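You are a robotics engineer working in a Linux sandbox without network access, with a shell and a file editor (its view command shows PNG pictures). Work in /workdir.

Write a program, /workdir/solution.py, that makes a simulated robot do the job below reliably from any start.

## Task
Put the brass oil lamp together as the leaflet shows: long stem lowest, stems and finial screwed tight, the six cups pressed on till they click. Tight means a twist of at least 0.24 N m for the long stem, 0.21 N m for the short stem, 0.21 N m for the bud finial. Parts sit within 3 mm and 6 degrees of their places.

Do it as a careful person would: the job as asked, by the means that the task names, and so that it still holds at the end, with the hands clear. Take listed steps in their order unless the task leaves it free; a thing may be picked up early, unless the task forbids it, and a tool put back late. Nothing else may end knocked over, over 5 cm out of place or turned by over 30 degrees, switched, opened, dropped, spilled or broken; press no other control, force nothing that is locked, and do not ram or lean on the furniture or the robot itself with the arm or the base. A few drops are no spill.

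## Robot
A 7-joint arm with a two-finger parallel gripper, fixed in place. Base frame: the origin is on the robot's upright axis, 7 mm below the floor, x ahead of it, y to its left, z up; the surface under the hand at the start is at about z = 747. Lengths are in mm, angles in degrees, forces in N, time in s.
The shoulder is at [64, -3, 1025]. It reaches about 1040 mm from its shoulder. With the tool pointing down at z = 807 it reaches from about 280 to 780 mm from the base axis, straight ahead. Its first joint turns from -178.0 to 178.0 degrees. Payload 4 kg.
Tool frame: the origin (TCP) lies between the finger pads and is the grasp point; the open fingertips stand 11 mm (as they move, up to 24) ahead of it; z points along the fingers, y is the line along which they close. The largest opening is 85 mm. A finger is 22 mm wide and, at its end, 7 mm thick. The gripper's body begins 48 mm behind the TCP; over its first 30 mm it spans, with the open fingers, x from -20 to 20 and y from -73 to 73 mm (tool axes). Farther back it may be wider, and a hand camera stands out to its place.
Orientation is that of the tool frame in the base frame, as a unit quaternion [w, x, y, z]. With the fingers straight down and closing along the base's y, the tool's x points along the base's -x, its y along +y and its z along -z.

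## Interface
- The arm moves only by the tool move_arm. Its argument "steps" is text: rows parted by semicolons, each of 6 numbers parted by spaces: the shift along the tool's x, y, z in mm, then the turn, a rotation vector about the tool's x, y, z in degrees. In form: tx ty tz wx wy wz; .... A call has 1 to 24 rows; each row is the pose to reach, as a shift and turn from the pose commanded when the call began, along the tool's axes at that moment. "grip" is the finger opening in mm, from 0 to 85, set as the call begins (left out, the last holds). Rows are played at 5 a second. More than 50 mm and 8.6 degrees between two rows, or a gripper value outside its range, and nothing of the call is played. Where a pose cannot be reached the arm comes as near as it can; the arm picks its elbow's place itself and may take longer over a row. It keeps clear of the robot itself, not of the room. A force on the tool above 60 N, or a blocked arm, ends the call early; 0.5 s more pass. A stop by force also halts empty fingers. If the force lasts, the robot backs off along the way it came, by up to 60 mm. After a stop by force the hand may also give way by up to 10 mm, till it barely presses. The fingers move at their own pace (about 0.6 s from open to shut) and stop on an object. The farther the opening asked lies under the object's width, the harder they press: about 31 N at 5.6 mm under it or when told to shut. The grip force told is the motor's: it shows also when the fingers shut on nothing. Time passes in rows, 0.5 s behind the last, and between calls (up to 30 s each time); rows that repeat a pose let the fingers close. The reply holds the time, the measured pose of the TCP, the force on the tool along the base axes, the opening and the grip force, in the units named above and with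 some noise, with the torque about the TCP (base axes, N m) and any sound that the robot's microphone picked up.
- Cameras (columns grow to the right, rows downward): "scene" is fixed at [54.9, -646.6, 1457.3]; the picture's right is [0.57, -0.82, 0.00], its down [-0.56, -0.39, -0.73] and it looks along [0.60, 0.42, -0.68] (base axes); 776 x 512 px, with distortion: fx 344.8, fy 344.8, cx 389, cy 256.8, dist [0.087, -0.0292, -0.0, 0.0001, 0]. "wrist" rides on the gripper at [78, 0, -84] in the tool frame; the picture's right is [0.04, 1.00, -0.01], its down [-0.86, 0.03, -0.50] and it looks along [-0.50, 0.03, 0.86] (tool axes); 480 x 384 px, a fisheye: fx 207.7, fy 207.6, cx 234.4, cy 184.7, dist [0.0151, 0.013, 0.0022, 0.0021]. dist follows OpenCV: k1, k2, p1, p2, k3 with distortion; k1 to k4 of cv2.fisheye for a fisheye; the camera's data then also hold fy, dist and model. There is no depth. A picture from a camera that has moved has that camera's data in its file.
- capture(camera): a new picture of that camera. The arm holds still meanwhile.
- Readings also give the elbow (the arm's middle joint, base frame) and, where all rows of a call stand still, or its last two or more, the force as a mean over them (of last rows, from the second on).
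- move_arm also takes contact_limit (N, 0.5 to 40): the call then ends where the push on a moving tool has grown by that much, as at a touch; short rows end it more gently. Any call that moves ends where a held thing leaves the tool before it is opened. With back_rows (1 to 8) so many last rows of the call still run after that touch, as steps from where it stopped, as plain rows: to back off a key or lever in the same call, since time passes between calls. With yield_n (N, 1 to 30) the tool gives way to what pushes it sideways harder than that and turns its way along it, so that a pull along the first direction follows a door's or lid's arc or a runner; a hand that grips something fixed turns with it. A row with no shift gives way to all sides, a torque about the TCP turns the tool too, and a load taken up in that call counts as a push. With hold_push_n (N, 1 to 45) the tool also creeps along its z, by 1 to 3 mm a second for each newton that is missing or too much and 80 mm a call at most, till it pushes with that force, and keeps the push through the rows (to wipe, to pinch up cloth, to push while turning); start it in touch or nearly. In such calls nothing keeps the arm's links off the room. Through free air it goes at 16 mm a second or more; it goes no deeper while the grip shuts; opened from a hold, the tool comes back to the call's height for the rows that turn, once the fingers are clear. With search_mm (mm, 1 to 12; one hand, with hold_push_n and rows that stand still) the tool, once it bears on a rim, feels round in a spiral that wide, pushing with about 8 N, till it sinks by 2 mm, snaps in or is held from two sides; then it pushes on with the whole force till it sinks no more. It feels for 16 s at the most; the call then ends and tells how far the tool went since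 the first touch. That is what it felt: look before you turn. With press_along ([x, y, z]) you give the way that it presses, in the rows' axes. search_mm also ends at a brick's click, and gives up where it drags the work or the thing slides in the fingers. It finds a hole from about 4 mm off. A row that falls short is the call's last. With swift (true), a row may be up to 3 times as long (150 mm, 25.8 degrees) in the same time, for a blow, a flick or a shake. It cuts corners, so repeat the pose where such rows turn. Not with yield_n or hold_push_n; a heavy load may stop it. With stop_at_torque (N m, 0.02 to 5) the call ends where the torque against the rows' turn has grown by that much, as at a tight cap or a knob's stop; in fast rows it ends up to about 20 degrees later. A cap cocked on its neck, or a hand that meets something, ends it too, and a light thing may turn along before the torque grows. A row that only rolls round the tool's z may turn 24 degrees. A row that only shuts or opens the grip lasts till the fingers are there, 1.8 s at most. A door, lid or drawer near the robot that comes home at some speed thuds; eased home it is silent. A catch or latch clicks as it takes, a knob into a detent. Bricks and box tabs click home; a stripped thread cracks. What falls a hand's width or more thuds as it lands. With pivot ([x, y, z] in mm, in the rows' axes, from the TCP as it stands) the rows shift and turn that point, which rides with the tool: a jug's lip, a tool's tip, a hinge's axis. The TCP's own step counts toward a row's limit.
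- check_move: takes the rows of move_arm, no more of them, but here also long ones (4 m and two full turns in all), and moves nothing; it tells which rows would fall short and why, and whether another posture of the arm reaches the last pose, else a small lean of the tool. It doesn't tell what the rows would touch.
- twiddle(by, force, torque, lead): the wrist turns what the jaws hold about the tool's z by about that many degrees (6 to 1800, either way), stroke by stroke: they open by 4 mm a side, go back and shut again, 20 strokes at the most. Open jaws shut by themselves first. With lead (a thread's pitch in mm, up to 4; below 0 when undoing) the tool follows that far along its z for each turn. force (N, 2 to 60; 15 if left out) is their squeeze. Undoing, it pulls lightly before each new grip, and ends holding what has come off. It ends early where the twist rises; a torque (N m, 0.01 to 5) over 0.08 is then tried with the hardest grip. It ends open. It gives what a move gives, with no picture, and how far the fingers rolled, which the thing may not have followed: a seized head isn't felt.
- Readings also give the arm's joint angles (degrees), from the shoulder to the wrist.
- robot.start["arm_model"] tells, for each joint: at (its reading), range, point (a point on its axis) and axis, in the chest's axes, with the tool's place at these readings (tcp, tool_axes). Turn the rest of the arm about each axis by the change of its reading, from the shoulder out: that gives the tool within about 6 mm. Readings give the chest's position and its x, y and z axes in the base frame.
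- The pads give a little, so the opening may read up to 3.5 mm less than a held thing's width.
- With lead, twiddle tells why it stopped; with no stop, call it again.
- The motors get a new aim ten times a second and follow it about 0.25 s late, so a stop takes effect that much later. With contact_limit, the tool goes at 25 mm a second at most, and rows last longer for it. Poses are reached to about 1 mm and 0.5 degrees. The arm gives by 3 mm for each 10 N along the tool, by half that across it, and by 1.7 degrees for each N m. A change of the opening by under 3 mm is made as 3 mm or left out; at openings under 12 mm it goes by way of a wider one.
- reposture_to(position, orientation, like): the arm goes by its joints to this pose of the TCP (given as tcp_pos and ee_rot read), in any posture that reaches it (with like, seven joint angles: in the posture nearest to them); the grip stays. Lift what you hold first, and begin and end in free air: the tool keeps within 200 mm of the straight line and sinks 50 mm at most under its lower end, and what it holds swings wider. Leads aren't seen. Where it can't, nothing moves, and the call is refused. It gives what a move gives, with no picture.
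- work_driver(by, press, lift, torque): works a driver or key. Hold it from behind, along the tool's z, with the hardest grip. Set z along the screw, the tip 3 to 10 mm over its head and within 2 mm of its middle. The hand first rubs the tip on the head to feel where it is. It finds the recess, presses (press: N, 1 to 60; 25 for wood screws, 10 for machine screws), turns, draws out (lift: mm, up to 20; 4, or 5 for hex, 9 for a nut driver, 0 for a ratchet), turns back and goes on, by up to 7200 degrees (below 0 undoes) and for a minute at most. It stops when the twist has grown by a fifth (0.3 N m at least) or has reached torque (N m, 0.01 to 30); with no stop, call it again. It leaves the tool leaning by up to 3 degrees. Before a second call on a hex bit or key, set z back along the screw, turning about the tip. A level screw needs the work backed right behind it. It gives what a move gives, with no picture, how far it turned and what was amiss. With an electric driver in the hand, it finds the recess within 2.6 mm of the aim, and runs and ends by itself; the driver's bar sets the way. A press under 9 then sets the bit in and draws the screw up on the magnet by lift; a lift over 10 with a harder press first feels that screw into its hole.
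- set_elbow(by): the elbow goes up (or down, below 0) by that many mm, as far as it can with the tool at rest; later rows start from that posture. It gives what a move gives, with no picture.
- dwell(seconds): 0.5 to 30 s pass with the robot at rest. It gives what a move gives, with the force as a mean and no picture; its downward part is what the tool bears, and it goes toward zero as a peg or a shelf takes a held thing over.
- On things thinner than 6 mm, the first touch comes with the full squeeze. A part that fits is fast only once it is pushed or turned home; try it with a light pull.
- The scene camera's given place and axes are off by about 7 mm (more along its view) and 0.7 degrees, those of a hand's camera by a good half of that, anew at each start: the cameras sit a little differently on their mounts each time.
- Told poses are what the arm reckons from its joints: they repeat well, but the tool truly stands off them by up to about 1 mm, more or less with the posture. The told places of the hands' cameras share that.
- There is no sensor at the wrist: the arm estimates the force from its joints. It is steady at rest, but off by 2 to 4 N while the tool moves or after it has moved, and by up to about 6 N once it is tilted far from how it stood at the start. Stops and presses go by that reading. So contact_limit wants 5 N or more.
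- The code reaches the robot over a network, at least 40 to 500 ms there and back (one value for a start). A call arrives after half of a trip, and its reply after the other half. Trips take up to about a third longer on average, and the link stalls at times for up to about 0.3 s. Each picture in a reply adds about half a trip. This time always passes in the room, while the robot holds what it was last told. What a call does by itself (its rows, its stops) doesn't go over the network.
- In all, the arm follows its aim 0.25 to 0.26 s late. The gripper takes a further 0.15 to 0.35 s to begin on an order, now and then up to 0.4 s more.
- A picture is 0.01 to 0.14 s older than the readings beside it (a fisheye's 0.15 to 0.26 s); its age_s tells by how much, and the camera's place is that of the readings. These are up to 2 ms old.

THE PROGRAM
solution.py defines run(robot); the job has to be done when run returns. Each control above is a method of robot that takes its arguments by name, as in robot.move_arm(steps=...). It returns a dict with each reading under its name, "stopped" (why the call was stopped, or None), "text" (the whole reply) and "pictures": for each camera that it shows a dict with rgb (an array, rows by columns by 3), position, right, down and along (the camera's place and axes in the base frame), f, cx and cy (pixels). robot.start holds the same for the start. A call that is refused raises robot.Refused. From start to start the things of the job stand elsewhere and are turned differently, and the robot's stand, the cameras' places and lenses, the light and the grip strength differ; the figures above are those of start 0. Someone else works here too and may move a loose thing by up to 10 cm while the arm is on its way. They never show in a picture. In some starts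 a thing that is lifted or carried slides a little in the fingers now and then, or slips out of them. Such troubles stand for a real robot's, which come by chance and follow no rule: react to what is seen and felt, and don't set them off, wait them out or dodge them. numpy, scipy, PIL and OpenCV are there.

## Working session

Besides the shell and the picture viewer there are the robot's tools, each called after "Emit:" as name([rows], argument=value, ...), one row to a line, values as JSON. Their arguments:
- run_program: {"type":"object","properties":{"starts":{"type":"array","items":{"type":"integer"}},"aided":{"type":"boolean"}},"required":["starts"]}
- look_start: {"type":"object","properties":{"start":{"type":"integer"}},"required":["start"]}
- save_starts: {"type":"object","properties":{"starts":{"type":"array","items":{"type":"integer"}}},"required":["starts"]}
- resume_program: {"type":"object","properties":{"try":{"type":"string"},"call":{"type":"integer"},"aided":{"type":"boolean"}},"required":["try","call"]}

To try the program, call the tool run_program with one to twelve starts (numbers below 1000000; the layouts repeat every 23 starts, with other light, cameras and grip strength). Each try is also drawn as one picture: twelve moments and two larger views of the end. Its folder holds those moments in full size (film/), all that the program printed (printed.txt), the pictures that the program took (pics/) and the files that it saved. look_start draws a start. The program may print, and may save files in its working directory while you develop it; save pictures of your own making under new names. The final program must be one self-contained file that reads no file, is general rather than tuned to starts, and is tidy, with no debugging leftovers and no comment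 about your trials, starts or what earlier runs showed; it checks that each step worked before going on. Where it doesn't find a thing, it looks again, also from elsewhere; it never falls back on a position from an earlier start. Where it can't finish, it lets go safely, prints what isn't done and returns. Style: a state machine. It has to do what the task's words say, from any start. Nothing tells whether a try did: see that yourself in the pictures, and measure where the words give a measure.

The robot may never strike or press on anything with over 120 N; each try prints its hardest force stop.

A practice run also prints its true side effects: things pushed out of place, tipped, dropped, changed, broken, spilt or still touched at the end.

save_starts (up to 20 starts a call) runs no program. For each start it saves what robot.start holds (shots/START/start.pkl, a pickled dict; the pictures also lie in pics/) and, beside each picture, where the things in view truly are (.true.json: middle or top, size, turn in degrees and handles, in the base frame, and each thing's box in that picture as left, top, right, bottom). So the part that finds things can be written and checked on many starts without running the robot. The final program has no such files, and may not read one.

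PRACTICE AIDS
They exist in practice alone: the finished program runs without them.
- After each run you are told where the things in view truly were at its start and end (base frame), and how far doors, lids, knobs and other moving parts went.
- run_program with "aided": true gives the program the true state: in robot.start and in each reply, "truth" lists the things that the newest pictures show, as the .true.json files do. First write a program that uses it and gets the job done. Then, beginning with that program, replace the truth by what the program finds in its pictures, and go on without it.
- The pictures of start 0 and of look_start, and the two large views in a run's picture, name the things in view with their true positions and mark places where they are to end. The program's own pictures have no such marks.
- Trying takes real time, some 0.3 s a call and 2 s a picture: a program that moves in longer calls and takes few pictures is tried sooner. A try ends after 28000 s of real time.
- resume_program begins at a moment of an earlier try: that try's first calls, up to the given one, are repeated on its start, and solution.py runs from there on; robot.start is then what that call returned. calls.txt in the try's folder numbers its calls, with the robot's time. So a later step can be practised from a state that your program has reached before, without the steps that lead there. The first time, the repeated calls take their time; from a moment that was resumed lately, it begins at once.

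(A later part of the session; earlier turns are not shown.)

```bash
cd /workdir; ls; ls src dev runs; cat dev/mk.sh; cat src/a_shapes.py
```

```text
dev
pics
runs
shots
solution.py
src
start0
dev:
base.py
dbg.py
e1.py
e2.py
e3.py
e4.py
e5.py
fitprof.py
lib.py
mk.sh
prof0.py
t_cal.py
t_cal2.py
t_find.py
t_prof.py
vis0.py

runs:
002_start1
004_start5
005_start4
006_start21
007_start0
007_start10
007_start11
007_start12
007_start16
007_start17
007_start2
007_start20
007_start22
007_start6
007_start7
007_start8
008_start10
008_start11
008_start17
008_start20
008_start6
008_start8

src:
a_shapes.py
b_vision.py
c_arm.py
d_find.py
#!/bin/bash
cd /workdir/src; cat [a-z]_*.py > ../dev/lib.py
"""Assembles the brass oil lamp in the leaflet's order.

foot, drip pan, long stem, branch ring, short stem, crown dish, bud finial, six cups

The parts are found by fitting their outlines to the wrist camera's pictures; the same fit
gives the table's height, the size of the kit and the camera's seat on its bracket.
Lengths are in mm, angles in degrees, forces in N, torques in N m.
"""
import copy
import re
from dataclasses import dataclass, field

import cv2
import numpy as np
from scipy import ndimage
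from scipy.spatial.transform import Rotation

# --------------------------------------------------------------------------- geometry

UP = np.array([0.0, 0.0, 1.0])
AROUND = np.linspace(0.0, 2 * np.pi, 48, endpoint=False)


def turn(vector):
    """Rotation matrix of a rotation vector."""
    return Rotation.from_rotvec(vector, degrees=True).as_matrix()


def turn_vector(matrix):
    return Rotation.from_matrix(matrix).as_rotvec(degrees=True)


def turn_onto(a, b):
    """Rotation vector of the least turn that takes direction a to direction b."""
    axis = np.cross(a, b)
    sine = np.linalg.norm(axis)
    return axis / max(sine, 1e-9) * np.degrees(np.arctan2(sine, np.dot(a, b)))


def heading(angle):
    return np.array([np.cos(np.radians(angle)), np.sin(np.radians(angle)), 0.0])


def bearing(vector):
    return float(np.degrees(np.arctan2(vector[1], vector[0])))


def wrap(angle, period=360.0):
    return (angle + period / 2) % period - period / 2


def level_distance(a, b):
    return float(np.hypot(a[0] - b[0], a[1] - b[1]))


def at_height(point, z):
    return np.array([point[0], point[1], z], float)


def polar(radius, height, angle):
    radius, height, angle = np.broadcast_arrays(radius, height, angle)
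    return np.stack([radius * np.cos(angle), radius * np.sin(angle), height], -1)


def unit(vectors):
    return vectors / (np.linalg.norm(vectors, axis=-1, keepdims=True) + 1e-12)


@dataclass
class Pose:
    pos: np.ndarray
    rot: np.ndarray = field(default_factory=lambda: np.eye(3))

    def __matmul__(self, other):
        return Pose(self.pos + self.rot @ other.pos, self.rot @ other.rot)

    def inverse(self):
        return Pose(-self.rot.T @ self.pos, self.rot.T)

    def shifted(self, by):
        return Pose(self.pos + by, self.rot)

    def to_outer(self, points):
        return np.asarray(points) @ self.rot.T + self.pos

    def to_inner(self, points):
        return (np.asarray(points) - self.pos) @ self.rot


# --------------------------------------------------------------------------- the kit

class Piece:
    """A solid of revolution; its profile is (radius, height) from the bottom up."""

    def __init__(self, profile, pose=None):
        self.profile = np.array([(0, profile[0][1]), *profile, (0, profile[-1][1])], float)
        self.pose = pose or Pose(np.zeros(3))
        self.hoops = self.pose.to_outer(polar(self.profile[:, :1], self.profile[:, 1:], AROUND))

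    def skin(self, spacing=5.0):
        """Points spread over the surface."""
        points = []
        for a, b in zip(self.profile[1:-1], self.profile[2:]):
            for radius, height in np.linspace(a, b, int(np.linalg.norm(b - a) / spacing) + 1, endpoint=False):
                count = max(4, int(2 * np.pi * radius / spacing))
                points.append(polar(radius, height, np.arange(count) * 2 * np.pi / count))
        return self.pose.to_outer(np.concatenate(points))

    def contour(self, eye):
        """Where rays from the eye graze the piece: points, tangents and outward normals."""
        eye = self.pose.to_inner(eye)
        off_axis, side = np.hypot(eye[0], eye[1]), np.arctan2(eye[1], eye[0])
        step = np.diff(self.profile, axis=0)
        length = np.linalg.norm(step, axis=1)
        n_r, n_z = step[:, 1] / length, -step[:, 0] / length
        offset = n_r * self.profile[:-1, 0] + n_z * (self.profile[:-1, 1] - eye[2])
        facing = offset[:, None] < n_r[:, None] * off_axis * np.cos(AROUND - side)
        i, j = np.nonzero(facing[1:] != facing[:-1])
        points = [polar(*self.profile[i + 1].T, AROUND[j])]
        tangents = [polar(1.0, 0.0, AROUND[j] + np.pi / 2)]
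        outward = [polar(n_r[i] + n_r[i + 1], n_z[i] + n_z[i + 1], AROUND[j])]
        for k in np.nonzero(np.abs(offset) < np.abs(n_r) * off_axis)[0]:
            count = int(np.ceil(length[k] / 3))
            along = self.profile[k] + np.tile((np.arange(count) + 0.5) / count, 2)[:, None] * step[k]
            angle = side + np.repeat([-1, 1], count) * np.arccos(offset[k] / n_r[k] / off_axis)
            points.append(polar(*along.T, angle))
            tangents.append(polar(-n_z[k], n_r[k], angle))
            outward.append(polar(n_r[k], n_z[k], angle))
        points, tangents, outward = map(np.concatenate, (points, tangents, outward))
        normals = unit(np.cross(points - eye, tangents))
        normals *= np.sign((normals * outward).sum(1))[:, None]
        return self.pose.to_outer(points), tangents @ self.pose.rot.T, normals @ self.pose.rot.T


class Kind:
    """A sort of part at the kit's nominal size, and where the fingertips take it."""

    def __init__(self, name, profile, grip_height, grip_width, more=(), hole=False, scallop=0.0, twist=None):
        self.name, self.grip_height, self.grip_width = name, grip_height, grip_width
        self.hole, self.scallop, self.twist = hole, scallop, twist
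        self.pieces = [Piece(profile), *more]
        self.skin = np.concatenate([piece.skin() for piece in self.pieces])
        self.height = profile[-1][1]
        self.radius = np.hypot(self.skin[:, 0], self.skin[:, 1]).max()


STUD_LENGTH, STUD_RADIUS = 28.0, 3.7
PEG_CIRCLE, PEG_FOOT, PEG_TOP = 66.0, 5.0, 12.5


def branches():
    for angle in range(0, 360, 60):
        out = heading(angle)
        yield Piece([(12, 0), (12, PEG_FOOT), (2.5, PEG_FOOT), (2.5, PEG_TOP)], Pose(PEG_CIRCLE * out))
        yield Piece([(9.7, 1.5), (9.7, 3.5)], Pose(37 * out))
        yield Piece([(3.2, 12), (3.2, 55)], Pose(2.5 * UP, turn(90 * heading(angle + 90))))


def stud(shoulder):
    return [(STUD_RADIUS, shoulder), (STUD_RADIUS, shoulder + STUD_LENGTH)]


SOCKET = [(14.3, 0), (14.5, 6), (14.4, 11), (12, 15.5)]
FOOT = Kind("lamp foot", [(72, 0), (72, 6.5), (69.5, 10.5), (17, 36), (19.5, 37.5), (19.5, 40), *stud(40)], 43, 7.4)
PAN = Kind("drip pan", [(40, 0), (54.5, 7.5), (54.5, 9.5), (12.5, 9.5), (12.5, 18)], 6, 25, hole=True, scallop=1.7)
LONG = Kind("long stem", [*SOCKET, (9.7, 19.5), (10.6, 21.5), (14.3, 26.3), (16, 32), (16.5, 36), (15, 41.6),
                          (12, 46.3), (9.5, 51), (14.3, 54), (14.3, 62), *stud(62)], 29, 33, twist=0.24)
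RING = Kind("branch ring", [(12.5, 0), (12.5, 18)], 7, 25, more=list(branches()), hole=True)
SHORT = Kind("short stem", [*SOCKET, (8, 21), (8, 31), (14.5, 33), (14.5, 46), *stud(46)], 30, 29, twist=0.21)
DISH = Kind("crown dish", [(15, 0), (21.5, 3.5), (27, 11.5), (27, 13), (12.5, 13), (12.5, 18)], 3, 55,
            hole=True, scallop=1.3)
FINIAL = Kind("bud finial", [*SOCKET, (6, 19), (9, 21.4), (12.1, 26), (13.1, 30), (11.8, 36), (8.7, 41.3),
                             (4, 48), (1.3, 56)], 3, 29, twist=0.21)
CUP = Kind("oil cup", [(12, 0), (12, 2), (7, 4), (7, 9), (13.3, 11.6), (18.3, 17), (19.9, 21.3), (20.5, 24),
                       (20.5, 27)], 14, 41)
STACK = [PAN, LONG, RING, SHORT, DISH, FINIAL]
CUP_COUNT = 6


@dataclass(eq=False)
class Part:
    """One part; the origin of its pose is the middle of its underside."""
    kind: Kind
    pose: Pose

    @property
    def pos(self):
        return self.pose.pos

    @property
    def tilt(self):
        return float(np.degrees(np.arccos(np.clip(self.pose.rot[2, 2], -1, 1))))


# --------------------------------------------------------------------------- the hand

def fingertip(opening):
    """How far the fingertips stand ahead of the TCP; they swing on links."""
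    return float(np.sqrt(57.15 ** 2 - (opening / 2 - 5.4) ** 2) - 32.5)


def hand_boxes(opening):
    """The hand as boxes in the tool frame, each as its lowest and highest corner."""
    gap, tip = opening / 2, fingertip(opening)
    finger = np.array([[(-11, gap, tip - 8), (11, gap + 7.5, tip)],
                       [(-11, gap, tip - 42), (11, gap + 13, tip - 8)],
                       [(-19, gap + 2, tip - 68), (19, gap + 40, tip - 40)]])
    body = np.array([[(-20, -73, -104), (20, 73, -48)],
                     [(-38, -20, -330), (38, 20, -104)],
                     [(-28, -42, -330), (28, 42, -104)],
                     [(-57, -18, -126), (-34, 18, -87)],
                     [(38, -46, -180), (85, 46, -145)],
                     [(55, -20, -128), (108, 20, -76)]], float)
    return np.concatenate([finger, np.sort(finger * [1, -1, 1], axis=1), body])


def hand_clearance(tool, opening, points):
    """Least distance between the hand and the points."""
    points = tool.to_inner(points)
    points = points[(np.abs(points[:, :2]) < 150).all(1)]
    if not len(points):
        return 40.0
    boxes = hand_boxes(opening)
    beyond = np.maximum(boxes[:, None, 0] - points, points - boxes[:, None, 1])
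    return float((np.linalg.norm(np.maximum(beyond, 0), axis=2) + np.minimum(beyond.max(2), 0)).min())
```

```bash
cd /workdir; cat src/b_vision.py
```

```text
# --------------------------------------------------------------------------- pictures

BRASS_LEVEL = 0.45


def sample(image, pixels):
    pixels = np.clip(pixels, -99, 9999).astype(np.float32)
    return cv2.remap(image, pixels[..., 0], pixels[..., 1], cv2.INTER_LINEAR)


def fill_hull(mask, pixels):
    corners = np.round(np.clip(pixels.reshape(-1, 2), -3000, 3000) * 8).astype(np.int32)
    cv2.fillConvexPoly(mask, cv2.convexHull(corners), 1, shift=3)


def large_patches(mask, width, area):
    """The patches of the mask that are at least that wide and that large."""
    opened = cv2.morphologyEx(mask.astype(np.uint8), cv2.MORPH_OPEN, np.ones((width, width)))
    _, labels, stats, _ = cv2.connectedComponentsWithStats(opened)
    return (labels > 0) & (stats[labels, cv2.CC_STAT_AREA] >= area)


class View:
    """A picture with its pixels told apart into cloth, brass and the rest.

    `seat` (shift and turn in the camera's axes) corrects the camera's told place; the views of
    one camera share it.
    """

    def __init__(self, picture, seat, tool=None, opening=85.0):
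        self.lens, self.seat, self.tool = picture, seat, tool
        axes = np.array([picture["right"], picture["down"], picture["along"]]).T
        self.told = Pose(np.array(picture["position"], float), Rotation.from_matrix(axes).as_matrix())
        rgb = picture["rgb"].astype(np.float32)
        cloth_colour = self.cloth_colour(rgb)
        self.tint = rgb / cloth_colour
        smooth = cv2.GaussianBlur(self.tint, (0, 0), 0.6)
        yellow = (smooth[..., 0] - smooth[..., 2]) / (smooth.mean(2) + 0.1)
        yellow[cv2.blur(rgb.max(2), (5, 5)) < 7] = 0
        light = smooth[..., 0] * cloth_colour[0]
        pale = light / max(1.9 * cloth_colour[0], 110)
        self.paper = large_patches((pale > 1) & (yellow < BRASS_LEVEL), 7, 2500).astype(np.float32)
        flat_glare = np.clip(light / max(2.6 * cloth_colour[0], 170) - 1 + BRASS_LEVEL, 0, 1)
        rim_glare = np.minimum((light - 130) / 100, cv2.morphologyEx(light, cv2.MORPH_TOPHAT, np.ones((11, 11))) / 90)
        self.brass = np.maximum(yellow, rim_glare)
        self.brass = np.maximum(self.brass, flat_glare * (1 - cv2.dilate(self.paper, np.ones((5, 5)))))
        red, green, blue = cv2.split(cv2.GaussianBlur(self.tint, (0, 0), 1.0) + 0.03)
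        self.cloth = ((green > 0.44 * (red + blue)) & (np.abs(yellow) < 0.3) & (light < 170)
                      & (green > 0.2)).astype(np.float32)
        self.open = np.zeros(rgb.shape[:2], np.float32)
        self.open[2:-2, 2:-2] = 1
        if tool is not None:
            rows, columns = np.indices(self.open.shape)
            self.open[np.hypot(columns - picture["cx"], rows - picture["cy"]) > 225] = 0
            self.open[self.hand_mask(opening) > 0] = 0

    @staticmethod
    def cloth_colour(rgb):
        colours = cv2.blur(rgb, (5, 5))[::4, ::4].reshape(-1, 3) + 1
        lit = (colours[:, 1] > 22) & (colours[:, 2] > 0.5 * colours[:, 1]) & (colours[:, 0] < 1.7 * colours[:, 2])
        colours = colours[lit] if lit.any() else colours
        greenness = np.log(colours) @ [-0.75, 1, -0.25]
        top = np.percentile(greenness, 95)
        return np.median(colours[greenness >= top - 0.4 * abs(top)], axis=0)

    def hand_mask(self, opening):
        mask = np.zeros(self.open.shape, np.uint8)
        pick = np.indices((2, 2, 2)).reshape(3, -1).T
        for box in hand_boxes(opening)[:7]:
            fill_hull(mask, self.pixels(self.tool.to_outer(box[pick, [0, 1, 2]])))
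        margin = 5 if self.seat.any() else 21
        return cv2.dilate(mask, np.ones((margin, margin)))

    def camera(self):
        return self.told @ Pose(self.seat[:3], turn(self.seat[3:]))

    def pixels(self, points):
        lens, k = self.lens, self.lens["dist"]
        seen = self.camera().to_inner(points)
        aside = np.hypot(seen[..., 0], seen[..., 1]) + 1e-9
        angle = np.arctan2(aside, seen[..., 2])
        if lens["model"] == "fisheye":
            spread = angle * np.polyval([k[3], k[2], k[1], k[0], 1], np.minimum(angle, 1.3) ** 2)
        else:
            slope = np.tan(np.minimum(angle, 1.5))
            spread = slope * np.polyval([k[4], k[1], k[0], 1], np.minimum(slope, 1.6) ** 2)
        return seen[..., :2] * (spread / aside)[..., None] * [lens["f"], lens["fy"]] + [lens["cx"], lens["cy"]]

    def pixels_per_mm(self, point):
        return self.lens["f"] / np.linalg.norm(point - self.told.pos)

    def edges(self, pixels, normals, reach):
        """Along each normal, the nearest place within reach where brass ends; nan for none."""
        rows, side = np.arange(len(pixels)), 8
        steps = np.arange(-reach - 2, reach + 2.01, 0.25)
        brass = sample(self.brass, pixels[:, None] + normals[:, None] * steps[:, None])
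        ends = ((brass[:, side:-side] >= BRASS_LEVEL) & (brass[:, side + 1:1 - side] < BRASS_LEVEL)
                & (brass[:, :-2 * side] > BRASS_LEVEL) & (brass[:, 2 * side:] < 0.33))
        nearest = np.argmin(np.where(ends, np.abs(steps[side:-side]), np.inf), axis=1)
        rough = steps[nearest + side]
        steps = np.arange(-2.5, 2.51, 0.25)
        line = pixels[:, None] + normals[:, None] * (rough[:, None] + steps)[..., None]
        tint = sample(self.tint, line)
        inner, outer = tint[:, 1:4].mean(1), tint[:, -3:].mean(1)
        glaring = tint[:, :8, 2].max(1) > 1.3 * outer[:, 2] + 0.2
        contrast = np.where(glaring[:, None], [1, 1, 0], [1, 0, -1])
        share = np.einsum("ijk,ik->ij", tint - (inner + outer)[:, None] / 2, contrast)
        halves = (share[:, :-1] > 0) & (share[:, 1:] <= 0)
        half = np.argmin(np.where(halves, np.abs(steps[:-1] + 0.3), np.inf), axis=1)
        fine = steps[half] + 0.25 * share[rows, half] / (share[rows, half] - share[rows, half + 1] + 1e-9)
        good = ends[rows, nearest] & halves[rows, half] & (sample(self.open, line).min(1) > 0.99)
        return np.where(good, rough + fine, np.nan)

    def dark_dot(self, pixel, radius, reach):
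        """The middle of a hole of that radius in brass, within reach of the pixel, or None."""
        half = int(1.8 * radius + reach + 2)
        grid = np.stack(np.meshgrid(*[np.arange(-half, half + 0.1, 0.5)] * 2), -1)
        red = sample(self.tint[..., 0], pixel + grid)
        darkness = np.where(np.linalg.norm(grid, axis=2) <= reach, cv2.GaussianBlur(red, (0, 0), radius), np.inf)
        middle = grid.reshape(-1, 2)[np.argmin(darkness)]
        for _ in range(3):
            away = np.linalg.norm(grid - middle, axis=2) / radius
            core, collar = np.median(red[away < 0.5]), np.percentile(red[(away > 1.4) & (away < 1.8)], 15)
            if core > 0.45 * collar or sample(self.open, pixel + grid)[away < 1.5].min() < 0.99:
                return None
            weight = np.clip(2 - 3 * (red - core) / (collar - core + 1e-6), 0, 1) * (away < 1.5)
            middle = (grid * weight[..., None]).sum((0, 1)) / weight.sum()
        return pixel + middle


class Eye:
    """Fits the parts' outlines to views, and keeps what all the fits share."""

    SHARED_SPREAD = np.array([4, 4, 8, 0.4, 0.4, 0.4, 25, 0.1, 0.5])
    ON_TABLE = (30, 30, 0, 0, 0, 20)

    def __init__(self, table_guess):
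        self.shared = np.array([0, 0, 0, 0, 0, 0, table_guess, 1, 0], float)
        self.expected = self.shared.copy()

    seat = property(lambda self: self.shared[:6])
    table = property(lambda self: self.shared[6])
    scale = property(lambda self: self.shared[7])
    bloom = property(lambda self: self.shared[8])

    def points(self, part, local):
        return part.pose.to_outer(self.scale * np.asarray(local))

    def skin(self, parts):
        return np.concatenate([np.zeros((0, 3))] + [self.points(part, part.kind.skin) for part in parts])

    def top(self, part):
        return self.points(part, part.kind.height * UP)

    def middle(self, part):
        return self.points(part, part.kind.height / 2 * UP)

    def mask(self, view, parts):
        mask = np.zeros(view.open.shape, np.uint8)
        for part in parts:
            for piece in part.kind.pieces:
                hoops = view.pixels(self.points(part, piece.hoops[1:-1]))
                for k in range(len(hoops) - 1):
                    fill_hull(mask, hoops[k:k + 2])
        return mask.astype(np.float32)

    def outline(self, view, part, others=0.0):
        """The part's outline where it is clear of the hand and of the mask `others`."""
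        eye = part.pose.to_inner(view.camera().pos) / self.scale
        local, tangents, outward = map(np.concatenate, zip(*(piece.contour(eye) for piece in part.kind.pieces)))
        pixels, ahead, out = view.pixels(self.points(part, [local, local + 0.1 * tangents, local + 0.1 * outward]))
        normals = unit((ahead - pixels)[:, ::-1] * [1, -1])
        normals *= np.sign(((out - pixels) * normals).sum(1))[:, None]
        beside = pixels[:, None] + normals[:, None] * np.array([[1.6], [3.0]])
        clear = sample(view.open * (1 - np.maximum(self.mask(view, [part]), others)), beside).min(1) > 0.5
        return local[clear], pixels[clear], normals[clear]

    def support(self, views, part, covers=None, tolerance=1.3):
        """The share of the part's visible outline that lies on an edge in the views, or None."""
        hits = []
        for view, cover in zip(views, covers or [0.0] * len(views)):
            _, pixels, normals = self.outline(view, part, cover)
            if len(pixels):
                reach = tolerance + (0.4 + part.kind.scallop) * view.pixels_per_mm(part.pos)
                hits.extend(np.abs(view.edges(pixels, normals, reach + 1) - self.bloom) < reach)
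        return float(np.mean(hits)) if len(hits) >= 12 else None

    def matches(self, view, part, reach_mm, cover):
        """Model points, the pixels they are seen at, normals, spreads, and which are edges."""
        zoom = view.pixels_per_mm(self.middle(part))
        reach = max(1.5, (reach_mm + part.kind.scallop) * zoom)
        local, pixels, normals = self.outline(view, part, cover)
        found = view.edges(pixels, normals, reach) if len(pixels) else np.zeros(0)
        good = np.isfinite(found)
        spread = np.hypot(0.5, 1.5 * part.kind.scallop * zoom) * max(1.0, good.sum() / 60) ** 0.5
        rows = np.c_[local, pixels + normals * found[:, None], normals, np.full((len(found), 2), [spread, 1])][good]
        if part.kind.hole and zoom > 0.9 and part.tilt < 60:
            dot = view.dark_dot(view.pixels(self.top(part)), 4 * zoom, min(reach, 7 * zoom))
            if dot is not None:
                rows = np.r_[rows, [[0, 0, part.kind.height, *dot, *axis, 0.1, 0] for axis in np.eye(2)]]
        return rows[:, :3], rows[:, 3:5], rows[:, 5:7], rows[:, 7], rows[:, 8], reach

    def fit(self, views, parts, reaches, spread=ON_TABLE, about=None, covers=None, rigid=False, calibrate=False):
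        """Moves the parts till their outlines lie on the views' edges.

        `spread` tells how far a part may shift and turn, in the axes and about the origin of the
        pose `about`; with `rigid` all move as one; with `calibrate` the shared values move too.
        """
        begun, table = [part.pose for part in parts], self.table
        spreads = np.r_[self.SHARED_SPREAD * calibrate, np.tile(spread, 1 if rigid else len(parts))]
        slots = [9 if rigid else 9 + 6 * k for k in range(len(parts))]
        for slot in set(slots) - {slot for slot, part in zip(slots, parts) if part.kind is RING or part.tilt > 30}:
            spreads[slot + 5] = 0
        expected = np.r_[self.expected, np.zeros(len(spreads) - 9)]
        values, free = np.r_[self.shared, expected[9:]], np.nonzero(spreads)[0]

        def apply(values):
            self.shared[:] = values[:9]
            for part, pose, slot in zip(parts, begun, slots):
                pivot = about or Pose(pose.to_outer(part.kind.height / 2 * UP))
                motion = pivot @ Pose(values[slot:slot + 3], turn(values[slot + 3:slot + 6])) @ pivot.inverse()
                part.pose = (motion @ pose).shifted((self.table - table) * UP)

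        def misses(view, part, local, seen, normals, spread, is_edge, reach):
            return ((seen - view.pixels(self.points(part, local))) * normals).sum(1) - self.bloom * is_edge

        for reach in reaches:
            pairs = [(slot, (view, part, *self.matches(view, part, reach, cover)))
                     for view, cover in zip(views, covers or [0.0] * len(views)) for slot, part in zip(slots, parts)]
            pairs = [(slot, pair) for slot, pair in pairs if len(pair[2]) >= 2]
            if not pairs:
                return
            before = [misses(*pair) for _, pair in pairs]
            slopes = []
            for index in free:
                apply(values + 1e-3 * (np.arange(len(values)) == index))
                slopes.append(np.concatenate([
                    (misses(*pair) - miss) * 1e3 if index < 9 or slot <= index < slot + 6 else 0 * miss
                    for (slot, pair), miss in zip(pairs, before)]))
            slopes, miss, change = np.array(slopes).T, np.concatenate(before), np.zeros(len(free))
            noise = np.concatenate([pair[5] for _, pair in pairs])
            soft = np.concatenate([np.maximum(pair[5], pair[7] / 2.5) for _, pair in pairs])
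            for _ in range(6):
                weights = 1 / noise ** 2 / (1 + ((miss + slopes @ change) / soft) ** 2)
                change = -np.linalg.solve(slopes.T * weights @ slopes + np.diag(spreads[free] ** -2.0),
                                          slopes.T @ (weights * miss) + (values - expected)[free] / spreads[free] ** 2)
            values[free] += change
            apply(values)


class TableMap:
    """The views laid over each other on a level plane: where there is cloth, brass or paper."""

    CELL, HALF = 2.5, 1150.0

    def __init__(self, views, height, covers=None):
        ticks = np.arange(-self.HALF, self.HALF, self.CELL)
        self.grid = np.stack([*np.meshgrid(ticks, ticks, indexing="ij"), np.full((len(ticks),) * 2, height)], -1)
        total = 0.0
        for view, cover in zip(views, covers or [0.0] * len(views)):
            seen = view.open * (1 - cover)
            layers = [seen, seen * view.cloth, seen * (view.brass > BRASS_LEVEL), seen * view.paper]
            total = total + sample(np.dstack(layers).astype(np.float32), view.pixels(self.grid))
        seen, cloth, brass, paper = cv2.split(total)
        self.cloth = self.largest(ndimage.binary_opening(cloth > np.maximum(0.6, 0.15 * seen), iterations=2))
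        self.table = np.zeros(self.cloth.shape, np.uint8)
        if self.cloth.any():
            fill_hull(self.table, np.argwhere(self.cloth)[:, ::-1])
        self.table = ndimage.binary_erosion(self.table, iterations=5)
        self.paper = ndimage.binary_fill_holes(large_patches((paper > 0.5) & (cloth < 0.5) & self.table, 7, 1500))
        self.brass = np.where(self.table & ~self.paper, brass / np.maximum(seen, 0.8), 0).astype(np.float32)
        self.brass *= np.clip(1 - cloth / np.maximum(seen, 1), 0, 1)

    @staticmethod
    def largest(mask):
        labels, count = ndimage.label(mask)
        return labels == np.argmax(np.bincount(labels.ravel())[1:]) + 1 if count else mask

    def cells(self, points):
        cells = np.round((np.asarray(points)[..., :2] + self.HALF) / self.CELL).astype(int)
        return tuple(np.moveaxis(np.clip(cells, 0, len(self.grid) - 1), -1, 0))

    def depth(self, mask):
        return cv2.distanceTransform(mask.astype(np.uint8), cv2.DIST_L2, 5) * self.CELL

    def lumps(self, least):
        """Middles and radii of the lumps of brass, the thickest first."""
        depth = cv2.GaussianBlur(self.depth(ndimage.binary_fill_holes(self.brass > 0.5)), (0, 0), 1.0)
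        peaks = (depth == ndimage.maximum_filter(depth, 7)) & (depth > least)
        return sorted(zip(self.grid[peaks], depth[peaks]), key=lambda lump: -lump[1])

    def best_star(self, scale):
        """The place and turn at which the branch ring's six arms match best."""
        best = (-np.inf, None, None)
        for angle in range(0, 60, 5):
            pattern = np.zeros((81, 81), np.float32)
            for offset, sign in ((0, 1), (30, -1)):
                arms = polar(scale * np.arange(28, 76, 2.0)[:, None], 0, np.radians(np.arange(0, 360, 60) + angle + offset))
                np.add.at(pattern, tuple(np.round(arms[..., :2].reshape(-1, 2).T / self.CELL).astype(int) + 40), sign)
            score = cv2.filter2D(self.brass, -1, cv2.GaussianBlur(pattern, (0, 0), 1.0))
            if score.max() > best[0]:
                best = (score.max(), self.grid.reshape(-1, 3)[score.argmax()], angle)
        return best[1:]
```

```bash
cd /workdir; cat src/c_arm.py src/d_find.py; cat dev/e5.py
```

```text
# --------------------------------------------------------------------------- the arm

FINGERS_DOWN = np.diag([1.0, -1.0, -1.0])


class Trouble(Exception):
    """A step did not go as planned."""


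def tool_turn(yaw, lean=0.0, toward=None):
    """The tool's axes with its camera side to `yaw` and its fingers leaning out to `toward`."""
    return turn(lean * heading((yaw if toward is None else toward) - 90)) @ turn(yaw * UP) @ FINGERS_DOWN


class Arm:
    """Moves the tool to poses in the base frame, elbow up."""

    def __init__(self, robot):
        self.robot, self.reading = robot, robot.start
        model = robot.start["arm_model"]
        joints = np.array(model["point"]) + robot.start["chest position"]
        self.shoulder = at_height(joints[0], joints[1][2])
        self.span = np.linalg.norm(joints[3] - joints[1]) + np.linalg.norm(joints[5] - joints[3])
        self.hand_length = np.linalg.norm(np.array(model["tcp"]) - model["point"][5])
        self.aim = self.tool

    @property
    def tool(self):
        w, x, y, z = self.reading["ee_rot"]
        return Pose(np.array(self.reading["tcp_pos"], float), Rotation.from_quat([x, y, z, w]).as_matrix())

    @property
    def opening(self):
        return self.reading["opening"]

    @property
    def force(self):
        return np.array(self.reading.get("mean force", self.reading["contact_force"]))

    def outward(self, point):
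        return bearing(point - self.shoulder)

    def range_of(self, point):
        return level_distance(point, self.shoulder)

    def reaches(self, pose, spare=14.0):
        wrist = pose.pos - self.hand_length * pose.rot[:, 2]
        return self.range_of(wrist) > 270 and np.linalg.norm(wrist - self.shoulder) < self.span - spare

    def attitude(self, pose):
        """The tool's lean (a level rotation vector) and its yaw from the outward direction."""
        lean = turn_onto(-UP, pose.rot[:, 2])
        return lean, wrap(bearing((turn(-lean) @ pose.rot)[:, 0]) - self.outward(pose.pos))

    def line(self, start, goal, step, angle_step):
        """Poses along a straight line, rolling the way round that the last joint allows."""
        (lean_0, yaw_0), (lean_1, yaw_1) = self.attitude(start), self.attitude(goal)
        if start is self.aim:
            last_joint = self.reading["joint angles"][6]
            yaw_0 = last_joint + wrap(yaw_0 - last_joint)
        first = np.r_[start.pos, lean_0, yaw_0 + self.outward(start.pos)]
        last = np.r_[goal.pos, lean_1, first[6] + yaw_1 - yaw_0 + wrap(self.outward(goal.pos) - self.outward(start.pos))]
        way = last - first
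        count = max(np.linalg.norm(way[:3]) / step, (np.linalg.norm(way[3:6]) + abs(way[6])) / angle_step, 1)
        return [Pose(row[:3], turn(row[3:6]) @ turn(row[6] * UP) @ FINGERS_DOWN)
                for row in np.linspace(first, last, int(np.ceil(count)) + 1)[1:]]

    def play(self, poses, **options):
        """Runs through the poses; tells whether it came to their end."""
        for first in range(0, len(poses), 24):
            batch, begun = poses[first:first + 24], self.aim
            rows = [begun.inverse() @ pose for pose in batch]
            steps = "; ".join(" ".join(f"{v:.3f}" for v in (*row.pos, *turn_vector(row.rot))) for row in rows)
            self.reading = self.robot.move_arm(steps=steps, **options)
            self.aim = batch[-1]
            if "out of reach" in self.reading["text"]:
                self.aim = self.tool
                raise Trouble("a pose was out of the arm's reach")
            if self.reading["stopped"]:
                self.aim = self.tool
                if "on the row's line" in self.reading["text"]:
                    way = unit(batch[-1].pos - begun.pos)
                    self.aim = begun.shifted(way * np.dot(self.tool.pos - begun.pos, way))
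                return False
        return True

    def go(self, *goals, step=40.0, rest=0, **options):
        """Moves through free air by way of the goals."""
        poses = []
        for goal in goals:
            poses += self.line(poses[-1] if poses else self.aim, goal, step, 8.0)
        if not self.play(poses + [goals[-1]] * rest, **options):
            raise Trouble(f"a move was stopped: {self.reading['stopped']}")

    def feel(self, goal, force=7.0, step=3.0):
        """Moves slowly toward the goal; tells whether something was touched on the way."""
        return not self.play(self.line(self.aim, goal, step, 2.0), contact_limit=force)

    def settle(self, goal, within=0.35, tries=3):
        """Takes out what the measured pose lacks of the goal."""
        for _ in range(tries):
            miss, twist = goal.pos - self.tool.pos, turn_vector(goal.rot @ self.tool.rot.T)
            if np.linalg.norm(miss * [1, 1, 0.5]) < within and np.linalg.norm(twist) < 0.4:
                return
            self.play([Pose(self.aim.pos + miss, turn(twist) @ self.aim.rot)])

    def grip(self, opening):
        self.play([self.aim] * 2, grip=float(np.clip(opening, 0, 85)))

    def repose(self, goal):
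        x, y, z, w = Rotation.from_matrix(goal.rot).as_quat()
        like = [self.outward(goal.pos), 25, 0, 90, 0, 60, float(self.attitude(goal)[1])]
        self.reading = self.robot.reposture_to(position=goal.pos.tolist(), like=like,
                                               orientation=[float(v) for v in (w, x, y, z)])
        self.aim = self.tool


# --------------------------------------------------------------------------- finding the parts

class Finder:
    """Tells which parts the views show, and where."""

    SURE = 0.72

    def __init__(self, eye):
        self.eye = eye

    def foot(self, views):
        """Finds the foot, the largest part, and with it the table's height and the kit's size."""
        eye = self.eye
        for place, _ in TableMap(views, eye.table + 8).lumps(45)[:1]:
            foot = Part(FOOT, Pose(at_height(place, eye.table)))
            eye.fit(views, [foot], (25, 15, 8, 4, 2), calibrate=True)
            if (eye.support(views, foot) or 0) > self.SURE and 0.85 < eye.scale < 1.2:
                return foot
        eye.shared[:] = eye.expected
        return None

    def guesses(self, table_map, kinds):
        eye = self.eye
        if RING in kinds:
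            place, angle = table_map.best_star(eye.scale)
            yield Part(RING, Pose(at_height(place, eye.table), turn(angle * UP)))
        for place, radius in table_map.lumps(5):
            for kind in kinds:
                if kind is not RING and 0.3 < radius / (kind.radius * eye.scale) < 1.9:
                    yield Part(kind, Pose(at_height(place, eye.table)))

    def parts(self, views, wanted, known):
        """The parts of the wanted kinds that lie about besides the known ones, and the table's map."""
        eye = self.eye
        covers = [cv2.dilate(eye.mask(view, known), np.ones((5, 5))) for view in views]
        table_map = TableMap(views, eye.table + 6, covers)
        rated = []
        for part in self.guesses(table_map, list(dict.fromkeys(wanted))):
            middle = eye.middle(part)
            near = [k for k, view in enumerate(views) if sample(view.open, view.pixels(middle)[None, None]) > 0.5]
            near = sorted(near, key=lambda k: -views[k].pixels_per_mm(middle))[:5]
            some, hidden = [views[k] for k in near], [covers[k] for k in near]
            eye.fit(some, [part], (9, 5, 3), covers=hidden)
            rated.append((eye.support(some, part, hidden) or 0, part))
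        found, wanted = [], list(wanted)
        for support, part in sorted(rated, key=lambda pair: -pair[0] - pair[1].kind.radius / 300):
            if support > self.SURE and part.kind in wanted and not self.overlaps(part, found + known):
                wanted.remove(part.kind)
                found.append(part)
        self.rated = rated
        return found, table_map

    def overlaps(self, part, others):
        gaps = np.linalg.norm(self.eye.skin(others) - self.eye.points(part, 8 * UP), axis=1)
        return bool((gaps < 15).any()) or any(level_distance(part.pos, other.pos) < 20 for other in others)


import pickle
def run(robot):
    arm=Arm(robot); eye=Eye(745.0); shots=[]
    T=robot.start['truth']; c=np.array(T[0]['centre']); az=arm.outward(c); z0=T[0]['foot_top_z'][0]
    def look():
        r=robot.capture(camera='wrist'); shots.append((r['pictures']['wrist'],arm.tool.pos,arm.tool.rot,arm.opening))
    first=True
    for da,r,lean in ((-32,430,15),(-28,600,28),(0,600,28),(28,600,28),(32,430,15),(0,400,12)):
        g=Pose(at_height(arm.shoulder+r*heading(az+da),745+240),tool_turn(az+da,lean))
        if first: arm.repose(g); first=False
        arm.go(g,rest=1); look()
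    for yaw,lean,h,back in ((0,30,120,10),(0,0,105,70),(-120,0,110,50),(-90,28,150,10),(-90,0,210,70),(90,0,210,70),(90,28,150,10),(120,0,110,50)):
        g=Pose(at_height(c-back*heading(az+yaw)-(30*heading(az) if abs(yaw)>0 else 0),z0+h),tool_turn(az+yaw,lean))
        while not arm.reaches(g): g=g.shifted(-10*heading(az))
        arm.go(g,rest=1); look()
    g=Pose(at_height(c-60*heading(az),z0+140),tool_turn(az))
    for k in range(3):
        g=g.shifted(np.array([-15,25*(-1)**k,-10]))
        arm.go(g); s=str(np.round(arm.tool.pos-g.pos,1))
        for i in range(4):
            arm.settle(g,0.01,1); s+=str(np.round(arm.tool.pos-g.pos,1))
        print(s)
    pickle.dump((shots,robot.start),open('shots.pkl','wb'))
```

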